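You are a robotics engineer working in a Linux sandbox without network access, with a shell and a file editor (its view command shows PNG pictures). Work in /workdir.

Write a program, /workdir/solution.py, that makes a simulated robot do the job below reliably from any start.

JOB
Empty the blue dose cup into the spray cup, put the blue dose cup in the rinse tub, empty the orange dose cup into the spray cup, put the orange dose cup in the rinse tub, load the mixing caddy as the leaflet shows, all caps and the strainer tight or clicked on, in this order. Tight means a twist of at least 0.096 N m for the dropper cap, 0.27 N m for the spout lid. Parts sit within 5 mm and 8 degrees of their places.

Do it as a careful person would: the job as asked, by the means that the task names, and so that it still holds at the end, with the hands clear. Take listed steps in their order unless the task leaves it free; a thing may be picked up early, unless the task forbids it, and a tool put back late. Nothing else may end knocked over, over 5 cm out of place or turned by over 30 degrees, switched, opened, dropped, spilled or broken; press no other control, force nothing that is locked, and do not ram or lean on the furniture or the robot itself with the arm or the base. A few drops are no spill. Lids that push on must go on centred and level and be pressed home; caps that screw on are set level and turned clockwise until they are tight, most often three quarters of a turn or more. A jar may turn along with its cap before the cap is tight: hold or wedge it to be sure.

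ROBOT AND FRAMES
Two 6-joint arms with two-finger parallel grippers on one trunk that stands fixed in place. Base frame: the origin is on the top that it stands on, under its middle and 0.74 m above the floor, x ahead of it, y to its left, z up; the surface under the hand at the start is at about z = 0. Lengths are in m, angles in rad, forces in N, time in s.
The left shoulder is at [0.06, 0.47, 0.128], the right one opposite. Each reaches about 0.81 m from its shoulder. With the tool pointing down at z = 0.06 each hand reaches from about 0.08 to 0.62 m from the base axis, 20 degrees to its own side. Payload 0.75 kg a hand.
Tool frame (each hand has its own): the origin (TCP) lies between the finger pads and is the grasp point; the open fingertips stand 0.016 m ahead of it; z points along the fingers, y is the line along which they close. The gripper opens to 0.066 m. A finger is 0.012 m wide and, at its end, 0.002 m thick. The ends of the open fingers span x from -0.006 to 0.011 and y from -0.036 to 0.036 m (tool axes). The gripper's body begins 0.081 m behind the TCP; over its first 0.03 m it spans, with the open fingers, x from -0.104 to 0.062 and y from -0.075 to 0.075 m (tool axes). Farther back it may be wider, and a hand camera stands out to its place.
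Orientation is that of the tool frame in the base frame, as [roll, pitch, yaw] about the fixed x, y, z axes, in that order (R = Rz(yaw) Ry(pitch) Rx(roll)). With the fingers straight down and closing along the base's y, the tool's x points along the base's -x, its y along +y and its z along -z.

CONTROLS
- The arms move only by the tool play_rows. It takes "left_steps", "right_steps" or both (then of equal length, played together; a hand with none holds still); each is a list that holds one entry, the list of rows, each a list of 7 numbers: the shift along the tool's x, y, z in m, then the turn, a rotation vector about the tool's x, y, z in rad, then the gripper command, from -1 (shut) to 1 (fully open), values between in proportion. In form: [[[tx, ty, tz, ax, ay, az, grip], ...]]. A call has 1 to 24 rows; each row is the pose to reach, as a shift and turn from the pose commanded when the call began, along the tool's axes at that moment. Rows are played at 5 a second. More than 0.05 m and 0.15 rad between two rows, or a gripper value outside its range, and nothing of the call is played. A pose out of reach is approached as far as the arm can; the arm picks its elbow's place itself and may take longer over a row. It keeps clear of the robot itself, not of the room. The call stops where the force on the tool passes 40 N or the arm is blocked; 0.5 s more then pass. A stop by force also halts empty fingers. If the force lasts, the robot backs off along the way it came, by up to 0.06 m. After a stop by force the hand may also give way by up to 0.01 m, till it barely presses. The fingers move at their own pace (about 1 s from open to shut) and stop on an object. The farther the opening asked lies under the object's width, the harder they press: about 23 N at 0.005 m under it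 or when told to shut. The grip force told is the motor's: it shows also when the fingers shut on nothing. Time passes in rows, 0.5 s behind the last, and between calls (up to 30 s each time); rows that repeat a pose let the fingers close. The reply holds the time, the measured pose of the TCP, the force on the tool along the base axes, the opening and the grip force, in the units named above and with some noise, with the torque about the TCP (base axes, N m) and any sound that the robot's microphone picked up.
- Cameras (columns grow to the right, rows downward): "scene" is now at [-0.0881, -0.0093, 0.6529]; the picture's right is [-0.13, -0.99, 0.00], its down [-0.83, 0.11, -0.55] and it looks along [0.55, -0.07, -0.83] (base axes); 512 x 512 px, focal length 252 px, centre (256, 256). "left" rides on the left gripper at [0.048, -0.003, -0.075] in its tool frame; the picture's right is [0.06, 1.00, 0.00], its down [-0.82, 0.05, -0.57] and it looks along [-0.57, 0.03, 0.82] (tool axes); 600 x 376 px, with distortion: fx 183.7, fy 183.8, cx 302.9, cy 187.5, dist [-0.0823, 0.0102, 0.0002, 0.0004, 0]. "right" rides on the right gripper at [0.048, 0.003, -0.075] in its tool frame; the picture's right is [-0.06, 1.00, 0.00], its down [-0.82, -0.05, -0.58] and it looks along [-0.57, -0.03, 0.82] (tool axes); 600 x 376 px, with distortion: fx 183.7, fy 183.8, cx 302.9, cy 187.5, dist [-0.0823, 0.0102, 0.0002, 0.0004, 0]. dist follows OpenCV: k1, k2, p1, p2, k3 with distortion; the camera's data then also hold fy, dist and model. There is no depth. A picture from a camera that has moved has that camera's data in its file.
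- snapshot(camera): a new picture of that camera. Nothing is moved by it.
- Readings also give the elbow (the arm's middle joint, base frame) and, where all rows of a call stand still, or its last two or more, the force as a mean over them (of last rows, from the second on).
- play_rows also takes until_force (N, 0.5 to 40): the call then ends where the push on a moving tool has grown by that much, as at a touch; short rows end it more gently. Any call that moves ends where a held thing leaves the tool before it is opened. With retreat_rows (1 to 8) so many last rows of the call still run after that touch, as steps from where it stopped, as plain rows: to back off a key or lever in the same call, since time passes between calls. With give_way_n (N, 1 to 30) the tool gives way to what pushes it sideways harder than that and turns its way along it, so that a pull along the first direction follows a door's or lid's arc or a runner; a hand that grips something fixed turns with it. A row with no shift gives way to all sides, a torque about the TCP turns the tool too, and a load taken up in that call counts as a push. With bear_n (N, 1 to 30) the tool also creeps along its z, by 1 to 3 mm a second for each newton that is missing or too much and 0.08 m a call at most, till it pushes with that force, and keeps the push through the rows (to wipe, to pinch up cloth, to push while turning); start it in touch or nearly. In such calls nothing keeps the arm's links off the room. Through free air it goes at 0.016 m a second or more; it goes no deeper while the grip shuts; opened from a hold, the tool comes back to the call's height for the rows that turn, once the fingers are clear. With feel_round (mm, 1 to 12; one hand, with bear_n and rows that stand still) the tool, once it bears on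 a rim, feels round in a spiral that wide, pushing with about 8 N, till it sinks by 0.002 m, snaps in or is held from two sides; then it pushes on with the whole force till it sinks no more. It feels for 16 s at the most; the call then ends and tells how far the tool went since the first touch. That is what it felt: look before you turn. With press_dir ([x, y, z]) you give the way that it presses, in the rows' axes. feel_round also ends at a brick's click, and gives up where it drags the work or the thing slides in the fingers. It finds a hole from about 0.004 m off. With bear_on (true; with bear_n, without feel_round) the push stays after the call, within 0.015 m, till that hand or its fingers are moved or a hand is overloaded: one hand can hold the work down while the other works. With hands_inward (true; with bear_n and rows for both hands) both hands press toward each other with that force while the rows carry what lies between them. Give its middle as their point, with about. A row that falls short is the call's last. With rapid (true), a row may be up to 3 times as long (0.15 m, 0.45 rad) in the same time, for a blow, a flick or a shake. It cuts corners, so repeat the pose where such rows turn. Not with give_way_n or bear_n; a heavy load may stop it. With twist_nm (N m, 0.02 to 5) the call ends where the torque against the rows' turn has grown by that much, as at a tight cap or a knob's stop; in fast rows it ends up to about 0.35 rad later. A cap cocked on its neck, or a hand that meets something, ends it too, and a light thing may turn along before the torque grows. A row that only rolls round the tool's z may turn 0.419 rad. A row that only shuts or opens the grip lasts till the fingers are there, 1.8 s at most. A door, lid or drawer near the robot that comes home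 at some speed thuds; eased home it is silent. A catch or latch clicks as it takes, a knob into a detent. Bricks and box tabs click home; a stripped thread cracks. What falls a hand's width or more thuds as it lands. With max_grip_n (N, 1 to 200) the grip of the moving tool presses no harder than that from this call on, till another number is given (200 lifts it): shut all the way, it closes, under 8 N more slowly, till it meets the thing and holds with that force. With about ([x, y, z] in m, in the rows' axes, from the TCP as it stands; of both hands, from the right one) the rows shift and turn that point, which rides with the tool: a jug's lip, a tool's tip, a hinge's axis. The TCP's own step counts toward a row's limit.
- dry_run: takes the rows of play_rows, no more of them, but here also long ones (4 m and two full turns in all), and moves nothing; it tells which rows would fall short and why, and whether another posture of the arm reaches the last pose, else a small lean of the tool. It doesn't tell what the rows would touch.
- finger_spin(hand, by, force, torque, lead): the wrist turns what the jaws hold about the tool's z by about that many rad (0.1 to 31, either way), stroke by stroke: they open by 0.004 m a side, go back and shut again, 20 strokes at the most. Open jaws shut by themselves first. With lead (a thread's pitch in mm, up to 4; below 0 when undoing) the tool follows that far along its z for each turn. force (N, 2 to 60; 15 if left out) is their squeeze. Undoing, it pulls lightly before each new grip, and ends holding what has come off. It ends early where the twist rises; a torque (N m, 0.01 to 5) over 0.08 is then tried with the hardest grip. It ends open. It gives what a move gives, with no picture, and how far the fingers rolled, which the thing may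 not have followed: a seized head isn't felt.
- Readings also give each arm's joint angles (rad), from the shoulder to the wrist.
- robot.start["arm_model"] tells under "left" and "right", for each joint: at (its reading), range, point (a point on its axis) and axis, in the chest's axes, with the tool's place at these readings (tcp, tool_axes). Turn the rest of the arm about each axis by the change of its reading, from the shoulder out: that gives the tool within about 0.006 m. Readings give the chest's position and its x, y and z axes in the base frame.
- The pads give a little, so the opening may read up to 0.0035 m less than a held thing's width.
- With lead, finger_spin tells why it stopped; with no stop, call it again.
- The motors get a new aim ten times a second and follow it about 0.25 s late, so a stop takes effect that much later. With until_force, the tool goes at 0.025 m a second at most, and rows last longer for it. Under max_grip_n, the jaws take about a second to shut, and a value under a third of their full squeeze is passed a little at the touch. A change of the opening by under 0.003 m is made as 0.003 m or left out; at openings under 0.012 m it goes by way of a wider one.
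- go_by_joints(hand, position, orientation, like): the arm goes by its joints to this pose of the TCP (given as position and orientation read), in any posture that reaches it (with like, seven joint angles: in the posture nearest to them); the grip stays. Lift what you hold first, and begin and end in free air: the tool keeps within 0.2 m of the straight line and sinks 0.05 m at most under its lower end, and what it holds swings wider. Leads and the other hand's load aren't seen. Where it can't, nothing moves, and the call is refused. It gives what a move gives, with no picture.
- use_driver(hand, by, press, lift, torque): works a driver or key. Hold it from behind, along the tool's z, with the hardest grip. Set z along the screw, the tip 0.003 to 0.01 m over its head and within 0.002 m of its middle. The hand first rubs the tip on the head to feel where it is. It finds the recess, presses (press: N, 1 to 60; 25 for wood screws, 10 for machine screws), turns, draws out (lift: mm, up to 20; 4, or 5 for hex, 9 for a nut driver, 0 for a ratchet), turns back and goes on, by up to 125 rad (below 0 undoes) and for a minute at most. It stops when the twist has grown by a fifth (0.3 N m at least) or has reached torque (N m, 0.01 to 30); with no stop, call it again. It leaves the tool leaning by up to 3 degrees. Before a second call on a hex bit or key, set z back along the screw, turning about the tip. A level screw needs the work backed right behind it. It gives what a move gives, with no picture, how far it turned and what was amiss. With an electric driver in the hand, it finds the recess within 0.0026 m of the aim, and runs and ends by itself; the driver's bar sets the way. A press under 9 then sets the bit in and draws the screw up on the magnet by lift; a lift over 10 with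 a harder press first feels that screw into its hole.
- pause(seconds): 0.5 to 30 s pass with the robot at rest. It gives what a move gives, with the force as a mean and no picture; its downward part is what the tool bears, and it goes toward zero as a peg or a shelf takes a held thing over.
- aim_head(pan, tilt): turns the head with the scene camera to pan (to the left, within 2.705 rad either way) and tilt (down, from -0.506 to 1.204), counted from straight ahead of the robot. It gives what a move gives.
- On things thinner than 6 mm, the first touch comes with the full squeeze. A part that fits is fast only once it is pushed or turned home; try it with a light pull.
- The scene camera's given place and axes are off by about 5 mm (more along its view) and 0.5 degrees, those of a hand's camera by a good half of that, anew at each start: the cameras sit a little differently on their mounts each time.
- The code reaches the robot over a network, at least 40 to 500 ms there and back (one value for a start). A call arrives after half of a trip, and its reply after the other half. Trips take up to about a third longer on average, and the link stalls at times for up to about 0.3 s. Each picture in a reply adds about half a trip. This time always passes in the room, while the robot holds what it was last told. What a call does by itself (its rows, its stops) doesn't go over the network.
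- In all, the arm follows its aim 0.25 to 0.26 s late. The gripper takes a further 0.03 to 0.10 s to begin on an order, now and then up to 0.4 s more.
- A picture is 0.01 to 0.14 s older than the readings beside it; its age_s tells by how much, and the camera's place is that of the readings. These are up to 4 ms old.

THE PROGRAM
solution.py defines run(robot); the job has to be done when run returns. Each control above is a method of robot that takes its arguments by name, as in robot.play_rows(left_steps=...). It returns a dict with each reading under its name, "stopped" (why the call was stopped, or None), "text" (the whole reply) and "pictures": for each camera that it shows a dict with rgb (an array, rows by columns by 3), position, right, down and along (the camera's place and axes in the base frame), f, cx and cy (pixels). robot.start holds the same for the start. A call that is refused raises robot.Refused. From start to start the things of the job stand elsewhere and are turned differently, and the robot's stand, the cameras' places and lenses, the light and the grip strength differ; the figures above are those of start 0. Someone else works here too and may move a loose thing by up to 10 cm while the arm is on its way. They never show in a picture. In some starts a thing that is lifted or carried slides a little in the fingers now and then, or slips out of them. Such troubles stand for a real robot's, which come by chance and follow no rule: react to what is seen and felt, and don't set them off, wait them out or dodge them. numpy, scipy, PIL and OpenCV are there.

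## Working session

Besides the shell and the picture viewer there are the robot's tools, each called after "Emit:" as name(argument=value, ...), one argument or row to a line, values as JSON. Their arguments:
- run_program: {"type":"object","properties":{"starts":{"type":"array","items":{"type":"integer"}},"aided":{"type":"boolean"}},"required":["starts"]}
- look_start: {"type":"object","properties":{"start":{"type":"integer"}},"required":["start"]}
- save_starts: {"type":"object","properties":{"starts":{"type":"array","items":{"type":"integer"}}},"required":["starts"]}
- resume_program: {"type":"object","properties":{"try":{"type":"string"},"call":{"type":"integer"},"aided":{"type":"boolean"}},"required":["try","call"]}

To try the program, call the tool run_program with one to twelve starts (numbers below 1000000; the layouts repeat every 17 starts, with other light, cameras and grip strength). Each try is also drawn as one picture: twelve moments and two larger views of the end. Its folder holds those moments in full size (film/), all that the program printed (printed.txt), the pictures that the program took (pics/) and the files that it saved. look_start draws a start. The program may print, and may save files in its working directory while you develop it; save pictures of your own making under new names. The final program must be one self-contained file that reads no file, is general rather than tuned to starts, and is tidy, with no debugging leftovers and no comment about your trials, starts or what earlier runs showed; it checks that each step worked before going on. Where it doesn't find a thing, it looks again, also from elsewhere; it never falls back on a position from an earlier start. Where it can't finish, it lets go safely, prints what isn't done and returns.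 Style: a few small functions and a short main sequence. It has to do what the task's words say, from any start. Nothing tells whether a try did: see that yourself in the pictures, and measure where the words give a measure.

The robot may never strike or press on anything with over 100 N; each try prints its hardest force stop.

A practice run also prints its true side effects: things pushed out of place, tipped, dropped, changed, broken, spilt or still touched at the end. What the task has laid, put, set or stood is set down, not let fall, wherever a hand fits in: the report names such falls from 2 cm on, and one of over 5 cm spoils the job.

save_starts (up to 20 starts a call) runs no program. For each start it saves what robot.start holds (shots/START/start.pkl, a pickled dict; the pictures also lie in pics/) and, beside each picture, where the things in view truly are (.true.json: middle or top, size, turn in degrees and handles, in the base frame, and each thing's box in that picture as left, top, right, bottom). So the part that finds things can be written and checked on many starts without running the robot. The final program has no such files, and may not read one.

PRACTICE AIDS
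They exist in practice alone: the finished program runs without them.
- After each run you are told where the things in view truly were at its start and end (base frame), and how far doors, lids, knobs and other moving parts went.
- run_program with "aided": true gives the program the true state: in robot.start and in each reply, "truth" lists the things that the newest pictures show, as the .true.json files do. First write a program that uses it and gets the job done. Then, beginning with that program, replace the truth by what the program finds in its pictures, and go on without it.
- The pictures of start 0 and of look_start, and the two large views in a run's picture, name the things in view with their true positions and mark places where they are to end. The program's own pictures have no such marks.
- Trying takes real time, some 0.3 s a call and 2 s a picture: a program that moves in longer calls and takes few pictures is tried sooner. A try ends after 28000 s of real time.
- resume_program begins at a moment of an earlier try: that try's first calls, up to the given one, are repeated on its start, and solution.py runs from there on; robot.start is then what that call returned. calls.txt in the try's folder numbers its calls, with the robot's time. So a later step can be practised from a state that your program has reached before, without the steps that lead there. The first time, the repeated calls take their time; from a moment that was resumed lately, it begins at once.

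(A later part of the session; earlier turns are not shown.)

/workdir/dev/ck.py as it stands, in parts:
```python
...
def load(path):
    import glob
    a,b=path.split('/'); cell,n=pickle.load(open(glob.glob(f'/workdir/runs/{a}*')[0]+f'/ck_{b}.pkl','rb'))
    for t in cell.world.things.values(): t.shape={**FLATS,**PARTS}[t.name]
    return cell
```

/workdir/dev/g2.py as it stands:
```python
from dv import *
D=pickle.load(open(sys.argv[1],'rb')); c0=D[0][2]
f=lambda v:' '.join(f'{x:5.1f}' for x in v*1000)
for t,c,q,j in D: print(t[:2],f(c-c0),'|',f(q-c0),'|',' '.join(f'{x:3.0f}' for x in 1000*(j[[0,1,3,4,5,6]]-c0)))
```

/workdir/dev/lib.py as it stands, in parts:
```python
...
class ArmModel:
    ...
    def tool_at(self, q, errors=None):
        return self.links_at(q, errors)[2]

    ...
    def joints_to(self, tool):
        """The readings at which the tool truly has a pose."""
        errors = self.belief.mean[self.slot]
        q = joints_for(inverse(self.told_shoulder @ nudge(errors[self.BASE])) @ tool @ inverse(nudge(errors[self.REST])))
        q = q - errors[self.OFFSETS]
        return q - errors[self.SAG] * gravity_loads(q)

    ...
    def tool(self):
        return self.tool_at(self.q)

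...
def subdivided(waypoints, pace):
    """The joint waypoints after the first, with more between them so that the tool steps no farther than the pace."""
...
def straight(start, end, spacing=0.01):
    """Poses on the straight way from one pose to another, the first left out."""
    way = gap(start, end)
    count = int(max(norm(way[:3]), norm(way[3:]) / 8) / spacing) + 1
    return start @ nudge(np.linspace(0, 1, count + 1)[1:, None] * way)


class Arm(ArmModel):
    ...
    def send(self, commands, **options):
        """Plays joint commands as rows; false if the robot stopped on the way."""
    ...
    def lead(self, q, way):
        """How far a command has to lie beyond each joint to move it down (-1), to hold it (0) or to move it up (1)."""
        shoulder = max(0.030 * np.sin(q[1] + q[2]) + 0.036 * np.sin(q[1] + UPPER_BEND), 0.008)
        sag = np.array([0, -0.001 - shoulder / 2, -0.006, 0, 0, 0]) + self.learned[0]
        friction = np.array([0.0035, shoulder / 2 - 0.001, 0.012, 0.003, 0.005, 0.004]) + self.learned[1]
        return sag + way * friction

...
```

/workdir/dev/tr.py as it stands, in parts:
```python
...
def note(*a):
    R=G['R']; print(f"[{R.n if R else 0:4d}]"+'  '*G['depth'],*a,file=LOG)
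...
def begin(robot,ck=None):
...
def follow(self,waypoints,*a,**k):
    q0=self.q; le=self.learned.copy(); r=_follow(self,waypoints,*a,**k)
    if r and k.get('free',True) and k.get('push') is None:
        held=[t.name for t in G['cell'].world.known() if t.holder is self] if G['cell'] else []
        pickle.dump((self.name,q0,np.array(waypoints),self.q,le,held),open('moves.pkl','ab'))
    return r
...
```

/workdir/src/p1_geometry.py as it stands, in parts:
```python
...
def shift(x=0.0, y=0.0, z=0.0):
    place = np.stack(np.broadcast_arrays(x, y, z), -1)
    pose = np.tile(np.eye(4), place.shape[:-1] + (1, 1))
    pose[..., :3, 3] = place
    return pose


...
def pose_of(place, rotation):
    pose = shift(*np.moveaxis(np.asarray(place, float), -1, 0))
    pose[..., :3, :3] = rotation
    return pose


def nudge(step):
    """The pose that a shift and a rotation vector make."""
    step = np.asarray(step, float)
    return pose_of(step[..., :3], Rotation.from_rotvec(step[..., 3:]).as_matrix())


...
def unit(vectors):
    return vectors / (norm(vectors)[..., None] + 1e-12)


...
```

```bash
cd /workdir/dev; python3 g2.py ../runs/023_start0/D.pkl | cut -c1-80; cat ../runs/023_start0/out.txt | head
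```

```text
go   1.8 -38.1   5.7   0.9  -3.9   0.0 |   0.0   0.0   0.0   0.0   0.0   0.0 |  
st   1.8 -38.1   5.7   0.9  -3.9   0.0 |  -0.4  -1.1  11.2   1.0  -2.8  -0.8 |  
st   1.8 -38.1   5.7   0.9  -3.9   0.0 |  -0.6  -1.5  11.5   1.0  -2.6  -0.9 |  
st   1.8 -38.1   5.7   0.9  -3.9   0.0 |  -0.3  -2.8  13.6   0.4  -5.3  -1.1 |  
st   1.8 -38.1   5.7   0.9  -3.9   0.0 |  -0.4  -3.2  13.9   0.4  -5.2  -1.2 |  
st   1.8 -38.1   5.7   0.9  -3.9   0.0 |  -0.6  -3.8  14.4   1.0  -5.8   0.3 |  
st   1.8 -38.1   5.7   0.9  -3.9   0.0 |  -0.4  -4.6  15.4   0.9  -6.0   0.5 |  
st   1.8 -38.1   5.7   0.9  -3.9   0.0 |  -0.4  -4.7  14.9   0.9  -5.4   0.6 |  
st   1.8 -38.1   5.7   0.9  -3.9   0.0 |  -0.5  -5.1  15.2   0.9  -5.3   0.5 |  
st   1.8 -38.1   5.7   0.9  -3.9   0.0 |  -0.4  -6.3  16.7   0.3  -7.5   0.3 |  
st   1.8 -38.1   5.7   0.9  -3.9   0.0 |  -0.8  -6.0  16.1   1.4  -7.4  -0.4 |  
st   1.8 -38.1   5.7   0.9  -3.9   0.0 |  -0.9  -6.4  16.4   1.4  -7.3  -0.5 |  
st   1.8 -38.1   5.7   0.9  -3.9   0.0 |  -0.9  -6.5  15.9   1.4  -6.7  -0.4 |  
el   1.8 -38.1   8.7   0.9  -3.9   0.0 |  -0.9  -6.6  15.7   1.3  -6.4  -0.3 |  
el   1.8 -38.1  11.7   0.9  -3.9   0.0 |  -1.5  -7.7  17.4  -1.0  -5.6  -2.1 |  
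el   1.8 -38.1  14.7   0.9  -3.9   0.0 |  -1.4  -8.0  17.5  -1.1  -5.4  -1.9 |  
el   1.8 -38.1  17.7   0.9  -3.9   0.0 |  -1.0  -7.6  16.6  -0.6  -3.2  -1.1 |  
el   1.8 -38.1  20.7   0.9  -3.9   0.0 |  -1.0  -8.3  26.2   0.2  -4.8  -1.3 |  
el   1.8 -38.1  23.7   0.9  -3.9   0.0 |  -0.4  -7.7  30.4  -1.1  -7.2  -0.6 |  
el   1.8 -38.1  26.7   0.9  -3.9   0.0 |  -0.7  -7.1  29.7   1.2  -0.6   0.1 |  
el   1.8 -38.1  29.7   0.9  -3.9   0.0 |  -0.7  -7.2  29.2   1.1  -0.0   0.2 |  
el   1.8 -38.1  32.7   0.9  -3.9   0.0 |  -0.7  -7.7  30.1   1.1  -0.4   0.2 |  
el   1.8 -38.1  35.7   0.9  -3.9   0.0 |  -1.3  -9.8  41.4  -0.8  -7.5  -1.2 |  
el   1.8 -38.1  38.7   0.9  -3.9   0.0 |  -0.8  -8.9  39.1  -0.8   0.4  -0.9 |  
el   1.8 -38.1  41.7   0.9  -3.9   0.0 |  -0.8  -8.9  39.1  -0.8   0.4  -0.9 |  
el   1.8 -38.1  38.7   0.9  -3.9   0.0 |  -0.8  -9.5  39.8  -0.8   0.3  -0.9 |  
el   1.8 -38.1  35.7   0.9  -3.9   0.0 |  -0.8  -9.6  39.5  -0.8   0.6  -0.8 |  
el   1.8 -38.1  32.7   0.9  -3.9   0.0 |  -1.1 -10.6  41.1   0.7  -2.3  -2.3 |  
el   1.8 -38.1  29.7   0.9  -3.9   0.0 |  -1.0 -10.4  40.1   0.7  -1.5  -2.0 |  
el   1.8 -38.1  26.7   0.9  -3.9   0.0 |  -0.9  -9.2  32.4   0.1   4.9  -0.5 |  
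el   1.8 -38.1  23.7   0.9  -3.9   0.0 |  -0.7 -10.1  27.2  -0.3   7.7   0.2 |  
el   1.8 -38.1  20.7   0.9  -3.9   0.0 |  -0.3 -10.9  22.6  -0.5   6.7   0.2 |  
el   1.8 -38.1  17.7   0.9  -3.9   0.0 |   0.0 -11.0  22.0  -1.3   5.5   0.4 |  
el   1.8 -38.1  14.7   0.9  -3.9   0.0 |   0.2 -10.1  16.5  -0.5   6.7   0.4 |  
el   1.8 -38.1  11.7   0.9  -3.9   0.0 |  -0.5 -10.5  14.7   0.9   6.6  -0.9 |  
el   1.8 -38.1   8.7   0.9  -3.9   0.0 |   0.4 -11.6  14.7  -0.3   4.6  -0.2 |  
el   1.8 -38.1   5.7   0.9  -3.9   0.0 |   0.6 -11.4   7.9  -1.1   7.1   0.5 |  
el   1.8 -38.1   2.7   0.9  -3.9   0.0 |   0.7 -10.6   5.9  -1.2   8.2   0.8 |  
el   1.8 -38.1  -0.3   0.9  -3.9   0.0 |  -0.3 -11.3   6.9   0.5   5.7  -1.3 |  
el   1.8 -38.1  -3.3   0.9  -3.9   0.0 |   0.6 -11.6   6.5   1.3   0.3  -0.0 |  
el   1.8 -38.1  -6.3   0.9  -3.9   0.0 |   0.5 -11.2   4.8   1.2   1.6   0.2 |  
el   1.8 -38.1  -3.3   0.9  -3.9   0.0 |   0.1 -12.1   5.4   3.5  -0.9  -0.5 |  
el   1.8 -38.1  -0.3   0.9  -3.9   0.0 |   0.6 -11.2   3.4  -0.3  -0.2   2.2 |  
el   1.8 -38.1   2.7   0.9  -3.9   0.0 |   1.4 -12.1   4.2  -2.2  -1.9   3.1 |  
el   1.8 -38.1   5.7   0.9  -3.9   0.0 |   1.3 -12.4   8.5  -1.8  -5.7   2.2 |  
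el   1.8 -38.1   8.7   0.9  -3.9   0.0 |   1.0 -11.5   7.4   0.9  -4.3   1.5 |  
el   1.8 -38.1  11.7   0.9  -3.9   0.0 |   1.3 -13.1  10.2  -0.2  -2.0   2.7 |  
el   1.8 -38.1  14.7   0.9  -3.9   0.0 |   1.0 -12.8  12.1   0.6  -2.3   2.2 |  
el   1.8 -38.1  17.7   0.9  -3.9   0.0 |   1.0 -12.3  23.8   0.7  -7.0   1.8 |  
el   1.8 -38.1  20.7   0.9  -3.9   0.0 |  -0.0 -15.2  32.5   0.8  -9.8   2.4 |  
el   1.8 -38.1  23.7   0.9  -3.9   0.0 |  -0.5 -14.1  30.2   1.7  -6.4   1.4 |  
el   1.8 -38.1  26.7   0.9  -3.9   0.0 |  -0.7 -13.8  35.8   2.5  -9.4  -2.6 |  
el   1.8 -38.1  29.7   0.9  -3.9   0.0 |  -1.5 -14.0  36.5   3.8   2.0  -4.9 |  
el   1.8 -38.1  32.7   0.9  -3.9   0.0 |  -1.5 -13.6  35.1   3.8   3.0  -4.8 |  
el   1.8 -38.1  35.7   0.9  -3.9   0.0 |  -1.0 -13.8  38.8   2.9  -2.7  -3.2 |  
el   1.8 -38.1  38.7   0.9  -3.9   0.0 |  -1.1 -13.8  40.5   3.0  -4.3  -3.6 |  
el   1.8 -38.1  41.7   0.9  -3.9   0.0 |  -0.4 -14.7  41.7   1.5  -2.4  -2.0 |  
re   2.8 -33.1  41.7   1.9  -2.9   1.0 |   1.0 -14.5  49.3   1.4  -5.0  -1.8 |  
re   3.8 -28.1  41.7   2.9  -1.9   2.0 |   1.9 -14.7  50.0   1.3  -5.6  -0.9 |  
re   4.8 -23.1  41.7   3.9  -0.9   3.0 |   2.1 -14.1  46.4   1.5   4.8  -0.5 |  
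re   5.8 -18.1  41.7   4.9   0.1   4.0 |   2.7 -13.1  44.8   1.4   5.3   0.3 |  
re   6.8 -13.1  41.7   5.9   1.1   5.0 |   4.8  -8.9  47.0   0.3   1.9   2.2 |  
re   7.8  -8.1  41.7   6.9   2.1   6.0 |   6.6  -5.8  49.2   1.0   0.8   1.8 |  
re   8.8  -3.1  41.7   7.9   3.1   7.0 |   6.3   4.6  48.5   8.5   2.1   2.1 |  
re   9.8   1.9  41.7   8.9   4.1   8.0 |   6.8   8.7  45.8   7.7   5.0   3.6 |  
re  10.8   6.9  41.7   9.9   5.1   9.0 |   9.6  15.3  47.1   6.4   9.3   8.1 |  
re  11.8  11.9  41.7  10.9   6.1  10.0 |   9.3  18.7  44.9   7.2  10.0   7.8 |  
re  12.8  16.9  41.7  11.9   7.1  11.0 |   9.6  21.5  45.5   6.6  11.0   8.6 |  
re  13.8  21.9  41.7  12.9   8.1  12.0 |   9.4  27.1  45.6   7.8  10.5   7.1 |  
re  12.8  16.9  41.7  11.9   7.1  11.0 |   9.7  28.9  43.0   7.4  16.6   7.9 |  
re  11.8  11.9  41.7  10.9   6.1  10.0 |  10.1  28.8  43.2   7.4  14.0   9.8 |  
re  10.8   6.9  41.7   9.9   5.1   9.0 |   9.8  29.3  41.9   8.3  17.1   7.9 |  
re   9.8   1.9  41.7   8.9   4.1   8.0 |   9.1  27.9  43.5   8.6  11.4   7.8 |  
re   8.8  -3.1  41.7   7.9   3.1   7.0 |   7.3  28.5  42.8   8.9  11.8   6.0 |  
re   7.8  -8.1  41.7   6.9   2.1   6.0 |   5.8  28.0  44.3   8.9   3.8   3.6 |  
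re   6.8 -13.1  41.7   5.9   1.1   5.0 |   6.0  27.6  44.9   5.3   0.1   6.0 |  
re   5.8 -18.1  41.7   4.9   0.1   4.0 |   5.4  27.3  44.6   6.0   2.6   5.8 |  
re   4.8 -23.1  41.7   3.9  -0.9   3.0 |   3.7  22.4  46.6   3.7   5.0   3.1 |  
re   3.8 -28.1  41.7   2.9  -1.9   2.0 |   3.6  20.8  44.3   2.8   7.5   5.8 |  
re   2.8 -33.1  41.7   1.9  -2.9   1.0 |   3.8  16.7  44.4  -2.5   6.2   4.9 |  
re   1.8 -38.1  41.7   0.9  -3.9   0.0 |   2.9   7.9  45.9   1.5   3.0   1.9 |  
re   0.8 -43.1  41.7  -0.1  -4.9  -1.0 |   2.6   1.5  46.5  -3.7   1.0   2.4 |  
re  -0.2 -48.1  41.7  -1.1  -5.9  -2.0 |   0.4  -0.0  43.9  -2.6   2.7   2.1 |  
re  -1.2 -53.1  41.7  -2.1  -6.9  -3.0 |  -0.5  -3.2  44.0  -3.9   2.7   3.5 |  
re  -2.2 -58.1  41.7  -3.1  -7.9  -4.0 |  -0.9 -17.4  49.5  -5.2  -7.7   0.5 |  
re  -1.2 -53.1  41.7  -2.1  -6.9  -3.0 |  -0.4 -19.1  50.8  -5.9  -2.2   2.5 |  
re  -0.2 -48.1  41.7  -1.1  -5.9  -2.0 |  -0.8 -20.2  52.0  -5.0  -6.6   0.8 |  
re   0.8 -43.1  41.7  -0.1  -4.9  -1.0 |  -0.7 -20.2  52.3   0.3  -6.9   1.3 |  
re   1.8 -38.1  41.7   0.9  -3.9   0.0 |  -1.1 -19.7  50.9   1.8  -3.3  -2.8 |  
re   2.8 -33.1  41.7   1.9  -2.9   1.0 |  -0.0 -19.5  50.1   1.3   0.7   1.4 |  
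re   3.8 -28.1  41.7   2.9  -1.9   2.0 |   1.7 -19.5  50.1   0.9   0.3   3.2 |  
re   4.8 -23.1  41.7   3.9  -0.9   3.0 |   2.4 -14.9  45.8  -1.0   7.1   4.2 |  
re   5.8 -18.1  41.7   4.9   0.1   4.0 |   2.3 -12.5  46.0  -0.1   6.4   3.7 |  
re   6.8 -13.1  41.7   5.9   1.1   5.0 |   4.3  -9.0  44.1  -0.2   8.5   6.3 |  
re   7.8  -8.1  41.7   6.9   2.1   6.0 |   4.2  -4.2  45.1  -0.0   8.2   5.3 |  
re   8.8  -3.1  41.7   7.9   3.1   7.0 |   5.4   0.9  44.3   1.8   8.5   5.3 |  
re   9.8   1.9  41.7   8.9   4.1   8.0 |   6.8   9.7  44.0   7.2  12.2   8.5 |  
re  10.8   6.9  41.7   9.9   5.1   9.0 |   6.9  10.1  43.7   7.2  12.1   8.6 |  
re  11.8  11.9  41.7  10.9   6.1  10.0 |   6.5  15.4  42.4   8.3  13.4   7.3 |  
re  12.8  16.9  41.7  11.9   7.1  11.0 |   9.4  19.6  43.9   7.8  12.4  10.4 |  
re  13.8  21.9  41.7  12.9   8.1  12.0 |  11.6  25.3  42.8   7.8  13.9  12.1 |  
[   2] [0.95 0.5  1.2  0.2  1.2  0.3 ]
```

```bash
cd /workdir/dev; cat > g1.py <<'E'
from tr import *
@guarded
def run(robot):
    cell=begin(robot); D=[]; rng=np.random.default_rng(0)
    for arm,q0 in ((cell.arms[1],np.array([.95,.5,1.2,.2,1.2,.3])),(cell.arms[0],np.array([-.2,.0,1.6,-.2,1.4,.3]))):
        arm.follow([q0]); T0=arm.tool_at(q0); note(T0[:3,3])
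        for i in range(300):
            size=rng.choice([.0015,.0015,.008,.03]); hold=rng.choice([0,3]); neutral=rng.choice([0,1,1]); pace=rng.choice([.004,.02])
            if size<.002: T=shift(*rng.normal(size=3)*size)@arm.tool@nudge(np.r_[0,0,0,rng.normal(size=3)*.002])
            else:
                d=unit(rng.normal(size=3)+(T0[:3,3]-arm.tool[:3,3])/.02)*size; T=pose_of(arm.tool[:3,3]+d,T0[:3,:3])
            path=arm.joints_to(straight(arm.tool,T,min(pace,.01))); qs=arm.q
            arm.learned=np.array([np.zeros(6),rng.uniform(-1,.2,6)*np.array([.0035,.008,.012,.003,.005,.004])])
            least=np.array([0.5,0.7,0.7,1,1,2])*.001; way,previous,commands=np.zeros(6),arm.q,[]
            for q in subdivided([arm.q,*path],pace):
                moves=np.abs(q-previous)>least; way,previous=np.where(moves,np.sign(q-previous),way),np.where(moves,q,previous); commands.append(q+arm.lead(q,way))
            c0=arm.command.copy()
            arm.send(commands+commands[-1:]*2+[q+arm.lead(q,0) if neutral else commands[-1]]*(1+hold)); q1=arm.q
            q2=None
            if i%4==0: arm.send([arm.command]*2); q2=arm.q
            D.append(dict(arm=arm.name,size=size,hold=hold,neutral=neutral,pace=pace,q0=qs,q=q,q1=q1,q2=q2,way=way,lead=commands[-1]-q,sag=arm.lead(q,0),c0=c0))
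        pickle.dump(D,open('D.pkl','wb'))
        arm.learned*=0; arm.follow([HOME])
E
```

```text
(no output)
```

Emit:
run_program(
  starts=[0],
)

```text
start 0: the program ran to its end; ended at 1388 s after 756 calls; force stops 0; side effects: none; picture: runs/024_start0/film.png
truly, at the start (base frame, m): blue dose cup middle [0.354, 0.075, 0.03], turned -21.0 degrees; spray cup middle [0.48, 0.043, 0.045], turned 119.0 degrees; rinse tub inside top [0.322, 0.349, 0.004], turned -71.0 degrees; orange dose cup middle [0.566, 0.284, 0.022], turned -128.0 degrees; mixing caddy middle [0.336, -0.1, 0.016], turned -90.0 degrees; reducer dropper middle [0.458, -0.338, 0.082], turned 135.0 degrees; gloss dropper middle [0.333, -0.378, 0.067], turned -90.0 degrees; paint dropper middle [0.266, -0.489, 0.049], turned -98.0 degrees; dropper cap middle [0.509, -0.433, 0.01], turned 20.0 degrees; dropper cap middle [0.245, -0.295, 0.018], turned 90.0 degrees; dropper cap middle [0.475, -0.137, 0.01], turned -108.0 degrees; spout lid middle [0.194, 0.203, 0.022], turned -176.0 degrees; paint strainer middle [0.234, -0.04, 0.007], turned -22.0 degrees; dust cap middle [0.565, 0.18, 0.014], turned -24.0 degrees; cup board middle [0.336, 0.15, 0.004], turned -90.0 degrees; polishing cloth middle [0.338, -0.624, 0.017], its own corners [[0.346, -0.633, 0.001], [0.391, -0.539, 0.001], [0.364, -0.552, 0.034], [0.264, -0.756, 0.001]], 26% lying open
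truly, at the end (base frame, m): blue dose cup middle [0.354, 0.075, 0.03], turned -21.0 degrees; spray cup middle [0.48, 0.043, 0.045], turned 119.0 degrees; rinse tub inside top [0.322, 0.349, 0.004], turned -71.0 degrees; orange dose cup middle [0.566, 0.284, 0.022], turned -128.0 degrees; mixing caddy middle [0.336, -0.1, 0.016], turned -90.0 degrees; reducer dropper middle [0.458, -0.338, 0.082], turned 135.0 degrees; gloss dropper middle [0.333, -0.378, 0.067], turned -90.0 degrees; paint dropper middle [0.266, -0.489, 0.049], turned -98.0 degrees; dropper cap middle [0.509, -0.433, 0.01], turned 20.0 degrees; dropper cap middle [0.245, -0.295, 0.018], turned 90.0 degrees; dropper cap middle [0.475, -0.137, 0.01], turned -108.0 degrees; spout lid middle [0.194, 0.203, 0.022], turned -176.0 degrees; paint strainer middle [0.234, -0.04, 0.007], turned -22.0 degrees; dust cap middle [0.565, 0.18, 0.014], turned -24.0 degrees; rinse tub middle [0.322, 0.349, 0.011], turned -71.0 degrees; bottle board middle [0.336, -0.34, 0.004], turned -90.0 degrees
real 568 cpu 5 calls 756
```

```bash
cd /workdir/dev; cat > g3.py <<'E'
from dv import *
D=pickle.load(open('../runs/024_start0/D.pkl','rb'))
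f=lambda v:' '.join(f'{x:5.1f}' for x in np.asarray(v)*1000)
for arm in('right','left'):
  print(arm, f(D[0 if arm=='right' else -1]['sag']))
  for name,sel in [('small',lambda d:d['size']<.002),('mid',lambda d:d['size']==.008),('big',lambda d:d['size']==.03),('small n0',lambda d:d['size']<.002 and not d['neutral']),('small n1',lambda d:d['size']<.002 and d['neutral']),('h0',lambda d:not d['hold']),('h3',lambda d:d['hold']),('n0',lambda d:not d['neutral']),('n1',lambda d:d['neutral']),('slow',lambda d:d['size']>.002 and d['pace']<.01),('fast',lambda d:d['size']>.002 and d['pace']>.01)]:
    S=[d for d in D if d['arm']==arm and sel(d)]; out=[]
    for j in (0,1,2,3,4):
        e=np.array([d['q1'][j]-d['q'][j] for d in S]); way=np.array([d['way'][j] for d in S]); le=np.array([d['lead'][j]-d['sag'][j] for d in S]); m=way!=0
        A=np.c_[np.ones(m.sum()),le[m],way[m]]; c=np.linalg.lstsq(A,e[m],rcond=None)[0]; r=e[m]-A@c
        out.append(f'b{1000*c[0]:5.1f} g{c[1]:5.2f} f{-1000*c[2]/c[1]:5.1f} s{1000*r.std():3.1f}')
    print(f'{name:9s}{len(S):4d}',' | '.join(out))
  for h in(0,3):
    S=[d for d in D if d['arm']==arm and d['q2'] is not None and d['hold']==h]; print('drift hold',h,f(np.mean([d['q2']-d['q1'] for d in S],0)),'sd',f(np.std([d['q2']-d['q1'] for d in S],0)))
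  S=[d for d in D if d['arm']==arm]
  for j in range(6):
    e=np.array([d['q1'][j]-d['q'][j] for d in S if d['way'][j]==0]); print('still',j,len(e),f([e.mean(),e.std()]),end='; ')
  print()
E
python3 g3.py
```

```text
right   0.0 -28.5  -6.0   0.0   0.0   0.0
small     148 b  0.4 g 0.58 f  2.2 s1.7 | b -2.4 g 0.63 f 20.4 s3.2 | b  1.9 g 0.61 f  6.8 s5.3 | b -1.8 g 0.30 f  1.4 s2.0 | b -0.1 g 0.17 f  3.2 s4.0
mid        70 b  0.4 g 0.63 f  2.6 s1.7 | b -2.5 g 0.90 f 22.6 s3.2 | b  3.1 g 1.05 f  7.1 s5.4 | b -1.4 g 0.27 f  1.0 s1.7 | b -0.5 g 0.21 f  2.2 s4.7
big        82 b  0.3 g 0.54 f  2.4 s1.9 | b -3.4 g 1.01 f 21.8 s3.6 | b  3.2 g 0.86 f  7.5 s5.4 | b -2.0 g 0.31 f  1.5 s2.5 | b -0.8 g 0.73 f  2.9 s4.2
small n0   46 b  0.4 g 0.48 f  2.5 s1.9 | b -2.5 g 0.78 f 20.6 s3.1 | b  2.3 g 1.05 f  6.1 s6.4 | b -1.6 g 0.53 f  1.3 s2.5 | b -0.9 g 0.18 f  7.9 s5.2
small n1  102 b  0.5 g 0.63 f  2.1 s1.7 | b -2.4 g 0.58 f 20.3 s3.3 | b  1.9 g 0.42 f  7.3 s4.4 | b -1.9 g 0.23 f  1.3 s1.6 | b  0.3 g 0.05 f -3.1 s3.2
h0        161 b  0.4 g 0.72 f  2.1 s1.8 | b -3.1 g 0.96 f 21.5 s3.2 | b  2.6 g 0.87 f  7.2 s5.1 | b -1.8 g 0.34 f  1.1 s2.2 | b -0.5 g 0.35 f  2.4 s4.3
h3        139 b  0.4 g 0.42 f  2.8 s1.7 | b -2.7 g 0.63 f 21.4 s3.7 | b  2.4 g 0.67 f  7.2 s5.8 | b -1.7 g 0.20 f  1.5 s2.0 | b -0.3 g 0.35 f  3.5 s4.2
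n0         96 b  0.6 g 0.62 f  2.6 s1.9 | b -3.2 g 0.85 f 21.3 s3.6 | b  3.4 g 1.15 f  6.7 s6.4 | b -2.0 g 0.72 f  1.5 s2.6 | b -1.1 g 0.54 f  4.2 s5.4
n1        204 b  0.3 g 0.56 f  2.3 s1.7 | b -2.7 g 0.79 f 21.7 s3.4 | b  2.3 g 0.64 f  7.5 s4.7 | b -1.7 g 0.02 f -5.1 s1.8 | b -0.1 g 0.18 f  1.0 s3.5
slow       70 b  0.8 g 0.71 f  1.9 s1.6 | b -3.0 g 1.08 f 21.8 s3.8 | b  2.4 g 1.07 f  7.3 s5.8 | b -2.1 g 0.22 f  0.5 s2.3 | b -0.1 g 0.12 f  5.8 s4.6
fast       82 b  0.1 g 0.44 f  3.1 s1.9 | b -3.1 g 0.83 f 22.5 s3.2 | b  3.6 g 0.84 f  7.3 s5.0 | b -1.4 g 0.32 f  1.3 s2.1 | b -1.1 g 0.74 f  2.5 s4.2
drift hold 0  -0.1  -0.1  -0.1   0.2   0.0  -0.0 sd   0.4   0.6   1.5   1.1   1.5   1.0
drift hold 3   0.0  -0.0  -0.2  -0.1   0.0   0.0 sd   0.2   0.5   1.1   0.5   1.0   0.6
still 0 16   0.2   1.3; still 1 13   0.0   0.8; still 2 12  -0.2   2.3; still 3 66  -1.4   2.3; still 4 17  -0.2   2.9; still 5 64   0.5   2.7; 
left   0.0 -19.3  -6.0   0.0   0.0   0.0
small     154 b  1.1 g 0.64 f  2.9 s1.8 | b -1.7 g 0.43 f 16.6 s2.5 | b  2.0 g 0.77 f  7.0 s3.4 | b  0.1 g 0.71 f  2.5 s2.0 | b  0.5 g 0.70 f  2.3 s2.7
mid        74 b  1.6 g 0.57 f  2.7 s2.4 | b -2.1 g 0.99 f 17.1 s2.7 | b  3.2 g 0.55 f  8.8 s3.7 | b  1.1 g 0.31 f  1.8 s2.0 | b  0.0 g 0.87 f  3.1 s2.9
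big        72 b  1.2 g 0.92 f  2.8 s2.1 | b -3.2 g 0.96 f 18.0 s2.5 | b  2.6 g 0.65 f  7.5 s4.1 | b  1.3 g 0.43 f  1.3 s2.0 | b  0.3 g 0.46 f  0.9 s3.1
small n0   49 b  1.4 g 0.94 f  2.4 s2.3 | b -1.7 g 0.38 f 17.0 s2.6 | b  2.2 g 0.67 f  7.0 s3.2 | b -0.4 g 0.89 f  2.3 s2.1 | b  0.3 g 0.84 f  2.1 s2.8
small n1  105 b  1.0 g 0.50 f  3.2 s1.5 | b -1.8 g 0.45 f 16.4 s2.4 | b  1.9 g 0.84 f  7.1 s3.5 | b  0.4 g 0.62 f  2.6 s1.9 | b  0.7 g 0.60 f  2.3 s2.7
h0        155 b  1.3 g 0.67 f  2.6 s2.2 | b -2.2 g 0.70 f 17.1 s3.0 | b  2.6 g 0.75 f  7.6 s4.0 | b  0.8 g 0.44 f  1.7 s2.1 | b  0.2 g 0.62 f  2.3 s3.0
h3        145 b  1.2 g 0.77 f  3.0 s2.0 | b -2.2 g 0.65 f 17.9 s2.8 | b  2.1 g 0.64 f  7.4 s3.5 | b  0.7 g 0.60 f  2.6 s2.1 | b  0.4 g 0.77 f  2.5 s2.8
n0         98 b  1.4 g 0.78 f  2.5 s2.5 | b -2.0 g 0.71 f 17.2 s2.9 | b  2.5 g 0.76 f  8.0 s4.1 | b  0.4 g 0.51 f  1.8 s2.3 | b  0.5 g 0.98 f  2.6 s3.2
n1        202 b  1.2 g 0.67 f  3.0 s1.9 | b -2.3 g 0.65 f 17.7 s2.9 | b  2.3 g 0.66 f  7.2 s3.5 | b  0.9 g 0.50 f  2.2 s2.0 | b  0.3 g 0.56 f  2.2 s2.7
slow       73 b  1.4 g 0.90 f  2.7 s2.1 | b -2.4 g 0.83 f 17.9 s2.3 | b  2.8 g 0.54 f  8.1 s3.6 | b  1.2 g 0.64 f  2.2 s1.8 | b  0.3 g 0.59 f  2.4 s2.7
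fast       73 b  1.3 g 0.61 f  2.9 s2.5 | b -2.9 g 0.95 f 18.0 s3.0 | b  3.0 g 0.64 f  8.3 s4.3 | b  1.4 g 0.12 f -1.0 s2.1 | b -0.2 g 0.85 f  2.6 s3.4
drift hold 0  -0.1  -0.1  -0.2   0.1   0.0  -0.1 sd   0.3   0.5   1.1   0.6   1.0   0.8
drift hold 3  -0.1  -0.2   0.1   0.2  -0.2  -0.1 sd   0.3   0.4   0.8   0.6   0.8   0.9
still 0 18   0.5   1.1; still 1 15  -0.3   0.8; still 2 14   0.2   1.4; still 3 51   1.6   1.7; still 4 25   0.1   3.3; still 5 54   0.6   2.2; 
```

```bash
cd /workdir/dev; cat e4.py e5.py e7.py; echo; for r in 013 014 015 016; do echo == $r; cut -c1-220 ../runs/${r}_start0/out.txt | tail -25; done
```

```text
from tr import *
@guarded
def run(robot):
    cell=begin(robot,'010_start0/ck_turned.pkl'); w=cell.world
    L,arm=cell.arms
    t=w['blue cap']; b=w['gloss']; x,y,r,f=HOLES['gloss']; base=w['caddy'].pose@shift(x,y,f)
    def st(tag):
        g=gap(base,arm.tool); ax=-inverse(base)[:3,:3]@arm.tool[:3,2]
        s=f"{tag} {arm.q[5]:.2f} {(g[:3]*1000).round(1)} {(ax[:2]*1000).round()} F{arm.reply[arm.name+'_contact_force']} Tz{arm.reply[arm.name+'_ft_torque'][2]} {(1000*(arm.command-arm.q)).round(0)}"
        cell.picture(w.head); note(s,tr('gloss')[:3],tr('blue cap')[:2],tr('caddy')[:2])
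    def regrip(lean,heading):
        arm.follow([arm.q]); arm.set_fingers(.036); q=arm.q.copy(); q[5]=-2.7; arm.follow([q])
        arm.settle(tools(0,0,-2.7),.001); arm.set_fingers(0)
    def tools(lean,heading,roll):
        axis=base@turn(Z,heading)@turn(Y,lean)@turn(Z,-heading)
        T=axis@shift(z=.125)@turn(Y,np.pi); q=arm.joints_to(T); return T@turn(Z,roll-q[5])
    for lean,Fl,Fd in ((0,0,25),(4*DEG,4,6)):
        heading=np.pi
        regrip(0,0); st('regrip')
        F=base[:3,:3]@np.array([Fl*np.cos(heading),Fl*np.sin(heading),-Fd])
        for roll in np.arange(-2.7,2.8,.6):
            arm.follow([arm.joints_to(tools(lean,heading,roll))],push=F); st(f'F{Fl},{Fd}')
        checkpoint(cell,f'F{Fl}')
from tr import *
@guarded
def run(robot):
    cell=begin(robot,'010_start0/ck_turned.pkl'); w=cell.world
    L,arm=cell.arms
    t=w['blue cap']; b=w['gloss']
    arm.follow([arm.q]); let_go(arm,t,spread(.002,.002,.02,0)); b.loosen(spread(.001,.0003,.02,0)); arm.glide(arm.tool@shift(z=-.05)); cell.look(L); cell.look(arm)
    sc,h,tw=plan_twist(w,b,t); note(h.arm.name,short(h.grip),tw.arm.name,short(tw.grip),len(tw.poses))
    ho=h.arm; ho.opening=h.grip.opening; arm.opening=tw.grip.width+.01
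    travel(w,arm,HOME)
    travel(w,ho,ho.joints_to(b.pose@h.poses@shift(z=-.04))); cell.look(ho); ho.settle(b.pose@h.poses,.001); ho.set_fingers(0); cell.look(ho)
    axis=t.pose
    travel(w,arm,arm.joints_to(axis@tw.poses[0]@shift(z=-.03))); cell.look(arm); axis=t.pose
    checkpoint(cell,'held')
    def st(tag):
        g=gap(axis@T,arm.tool)
        s=f"{tag} err{(g*1000).round(0)} T{arm.reply[arm.name+'_ft_torque'][2]} {ho.reply[ho.name+'_ft_torque'][2]} {(1000*(arm.command-arm.q)).round(0)}"
        cell.picture(w.head); note(s,tr('gloss')[:3],tr('blue cap')[:2],tr('caddy')[:2],'rel',(tr('gloss')[1]-tr('blue cap')[1])%360)
    for k in range(9):
        T=tw.poses[0]; arm.settle(axis@T,.001); arm.set_fingers(0); st('grip')
        for i in range(2,len(tw.poses),2):
            T=tw.poses[i]; arm.follow(arm.joints_to(axis@tw.poses[i-1:i+1]),.02,free=False); st('turn')
        arm.set_fingers(tw.grip.width+.01); arm.follow(arm.joints_to(axis@tw.poses[::-1]))
    checkpoint(cell,'end')
from tr import *
@guarded
def run(robot):
    G['old']=1; G['ov']=False
    cell=begin(robot,'008_start0/ck_survey.pkl'); w=cell.world
    L,Rr=cell.arms; out=[]
    T=shift(.3,-.16,.2)@turn(Y,np.pi)
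    # left camera level with the right hand, looking along -y
    best=None
    for roll in (0,np.pi/2,np.pi,-np.pi/2):
        for ti in (70,80,90,100):
            tool=shift(.3,-.16,.29)@turn(Z,-np.pi/2)@turn(Y,np.pi-ti*DEG)@turn(Z,roll)@shift(-.02,0,-.2); q=L.joints_to(tool)
            c=L.camera_at(q)[:3,3]; e=abs(c[0]-.3)+abs(c[2]-.29)+(posture_cost(q))*.01
            if best is None or e<best[0]: best=e,q
    travel(w,Rr,Rr.joints_to(T)); travel(w,L,best[1]); cell.look(L)
    for a,op in ((0,.066),(np.pi/2,.066),(np.pi,.03),(-np.pi/2,.03)):
        Rr.opening=op; q=Rr.joints_to(T@turn(Z,a)); Rr.follow([q]); v=cell.picture(L); out.append((v,Rr.tool,Rr.bodies()))
    for v,_,_ in out: v.camera=None
    pickle.dump(out,open('hand.pkl','wb'))

== 013
[ 259] settle right calls 1 err [-0.4  0.6 -0.4] [ 0. -0. -1.]
[ 260] fingers right (0) -> 0.0264 23.2 moved [-0.4 -1.  -0.5]
[ 261] grip err[-1. -0. -1.  1. -2.  1.] T0.02 -0.11 [  1. -31.   3.   5.  -4.   0.] (-172.0, 0) ([0.372, -0.108, 0.123], -54.0) [0.335, -0.102] rel 242.0
[ 263] turn err[  1.  -1.  -0.   3.  -1. -15.] T0.31 -0.11 [  0. -26.  -5.   4.  -3.  16.] (-172.0, 0) ([0.371, -0.108, 0.123], -54.0) [0.335, -0.102] rel 242.0
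[ 265] turn err[  3.  -2.   0.  -5.  -1. -20.] T0.25 -0.11 [ -3. -12. -25.   1.  12.  20.] (-172.0, 1) ([0.371, -0.109, 0.124], -55.0) [0.335, -0.102] rel 243.0
[ 267] turn err[  3.  -2.   0.  -1.   5. -13.] T0.15 -0.11 [ -3. -20. -10.  -3.   2.  12.] (-172.0, 0) ([0.371, -0.108, 0.123], -54.0) [0.335, -0.102] rel 242.0
[ 269] turn err[  4.  -3.   1.   3.  11. -19.] T0.38 -0.11 [ -6. -23.  -4.  -9.   1.  18.] (-172.0, 1) ([0.371, -0.109, 0.123], -55.0) [0.335, -0.102] rel 243.0
[ 270] fingers right (0.0373) -> 0.0372 0.0 moved [ 0.  -0.5 -0.2]
[ 273] settle right calls 2 err [-0.2 -0.2  0.8] [-2.  2. -1.]
[ 274] fingers right (0) -> 0.0264 23.0 moved [-0.2 -0.3  0.4]
[ 275] grip err[-0. -1.  1. -1. -0. -0.] T0.04 -0.11 [  1. -27. -19.   3.  10.   4.] (-172.0, 0) ([0.372, -0.108, 0.123], -54.0) [0.335, -0.102] rel 242.0
[ 277] turn err[  1.  -1.   1.   5.  -1. -18.] T0.25 -0.11 [ -2. -22. -23.   5.   7.  19.] (-172.0, 1) ([0.372, -0.108, 0.123], -54.0) [0.335, -0.102] rel 242.0
[ 279] turn err[  2.  -0.   1.   5.  -2. -20.] T0.13 -0.11 [ -4. -27. -12.   5.   2.  16.] (-172.0, 1) ([0.372, -0.108, 0.123], -54.0) [0.335, -0.102] rel 242.0
[ 281] turn err[  2.  -1.   0.   1.   0. -15.] T0.03 -0.11 [ -4. -22. -15.   1.   4.  11.] (-172.0, 0) ([0.372, -0.108, 0.124], -54.0) [0.335, -0.102] rel 242.0
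[ 283] turn err[  4.  -2.   1.   3.   7. -21.] T0.31 -0.11 [ -7. -23. -11.  -5.   6.  17.] (-172.0, 1) ([0.371, -0.109, 0.124], -55.0) [0.335, -0.102] rel 243.0
[ 284] fingers right (0.0373) -> 0.0372 0.1 moved [ 0.  -0.4 -0.2]
[ 287] settle right calls 2 err [ 0.2 -0.1 -0.9] [ 1.  3. -2.]
[ 288] fingers right (0) -> 0.0264 22.9 moved [-0.1 -0.6 -0.2]
[ 289] grip err[ 0. -1. -1.  4. -2. -1.] T0.04 -0.11 [ -2. -29.  -5.   6.  -2.  -0.] (-172.0, 0) ([0.372, -0.108, 0.124], -54.0) [0.335, -0.102] rel 242.0
[ 291] turn err[  0.  -1.  -1.   1.  -3. -17.] T0.28 -0.11 [ -1. -24. -10.   4.  -1.  16.] (-172.0, 0) ([0.372, -0.108, 0.124], -54.0) [0.335, -0.102] rel 242.0
[ 293] turn err[  0.  -2.  -1.   4.  -3. -27.] T0.44 -0.11 [ -2. -23.  -9.   6.  -4.  25.] (-172.0, 0) ([0.372, -0.108, 0.124], -54.0) [0.335, -0.102] rel 242.0
[ 295] turn err[  0.  -1.  -1.  -1.   0. -15.] T0.32 -0.11 [ -1. -22.  -9.   1.  -0.  14.] (-172.0, 0) ([0.372, -0.108, 0.123], -54.0) [0.335, -0.102] rel 242.0
[ 297] turn err[  1.  -1.  -0.  -3.   7. -11.] T0.04 -0.11 [ -3. -19. -13.  -5.   7.  11.] (-172.0, 0) ([0.371, -0.108, 0.123], -54.0) [0.335, -0.102] rel 242.0
[ 298] fingers right (0.0373) -> 0.0372 0.0 moved [-1.2  0.3 -0.4]
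[ 299] CHECKPOINT end call 299
== 014
[  49] look left dtool [ 0.5 -1.6  1.8] reded:89(1.0,0.0)
== 015
[  50] Traceback (most recent call last):
  File "/workdir/dev/tr.py", line 90, in run
    try: f(robot)
         ~^^^^^^^
  File "/workdir/dev/e8.py", line 9, in run
    take_for(cell,d,lambda:pouring_costs(w,d,cup)+grip_costs(w,d,seat).min(-1)); arm=d.holder; note(d.local_pose.round(4),tr(n))
    ~~~~~~~~^^^^^^^^^^^^^^^^^^^^^^^^^^^^^^^^^^^^^^^^^^^^^^^^^^^^^^^^^^^^^^^^^^^
  File "/workdir/dev/tr.py", line 41, in g
    try: r=f(*a,**k)
           ~^^^^^^^^
  File "/workdir/dev/lib.py", line 1463, in take_for
    return pick(cell, thing, hold)
  File "/workdir/dev/tr.py", line 41, in g
    try: r=f(*a,**k)
           ~^^^^^^^^
  File "/workdir/dev/lib.py", line 1398, in pick
    approach(cell, thing, hold)
    ~~~~~~~~^^^^^^^^^^^^^^^^^^^
  File "/workdir/dev/lib.py", line 1385, in approach
    confirm(cell, arm, thing)
    ~~~~~~~^^^^^^^^^^^^^^^^^^
  File "/workdir/dev/lib.py", line 1375, in confirm
    raise Trouble(f"the {seen.name} is not where it was")
lib.Trouble: the blue dose cup is not where it was

== 016
[  48]     settle left calls 1 err [-0.1  0.9 -0.2] [1. 2. 1.]
[  49]     look left dtool [0.1 0.6 1. ] bluse:60 spout:93(5.8,17.5)
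[  53]     settle left calls 4 err [ 0.  -0.2 -0.2] [ 2. -0.  3.]
[  54]     fingers left (0,7) -> 0.0314 5.7 moved [-0.3 -0.1 -0.4]
[  56]     look left dtool [0.2 0.4 0.4] bluse:71 strra:100(1.5,0.4)
[  56] [[-0.5912 -0.4939  0.6376 -0.0159]
 [-0.6421  0.7666 -0.0016 -0.0002]
 [-0.488  -0.4104 -0.7703  0.0279]
 [ 0.      0.      0.      1.    ]] ([0.355, 0.075, 0.054], -22.0, 1, [0.031, 0.076])
[  56] CHECKPOINT heldb call 56
[  56] pour 1.6987758048454473 0.7853981633974483 -4.362474564989919
[  56] Traceback (most recent call last):
  File "/workdir/dev/tr.py", line 90, in run
    try: f(robot)
         ~^^^^^^^
  File "/workdir/dev/e8.py", line 13, in run
    travel(w,arm,arm.joints_to(shift(z=.01)@T()[0]),upright=True); confirm(cell,arm,d,cup)
    ~~~~~~^^^^^^^^^^^^^^^^^^^^^^^^^^^^^^^^^^^^^^^^^^^^^^^^^^^^^^^
  File "/workdir/dev/lib.py", line 1099, in travel
    if not arm.follow(plan_path(world, arm, goal, load, upright), 0.022 if load else 0.035):
                      ~~~~~~~~~^^^^^^^^^^^^^^^^^^^^^^^^^^^^^^^^^
  File "/workdir/dev/lib.py", line 1079, in plan_path
    raise Trouble(f"no clear way for the {arm.name} arm")
lib.Trouble: no clear way for the left arm
```

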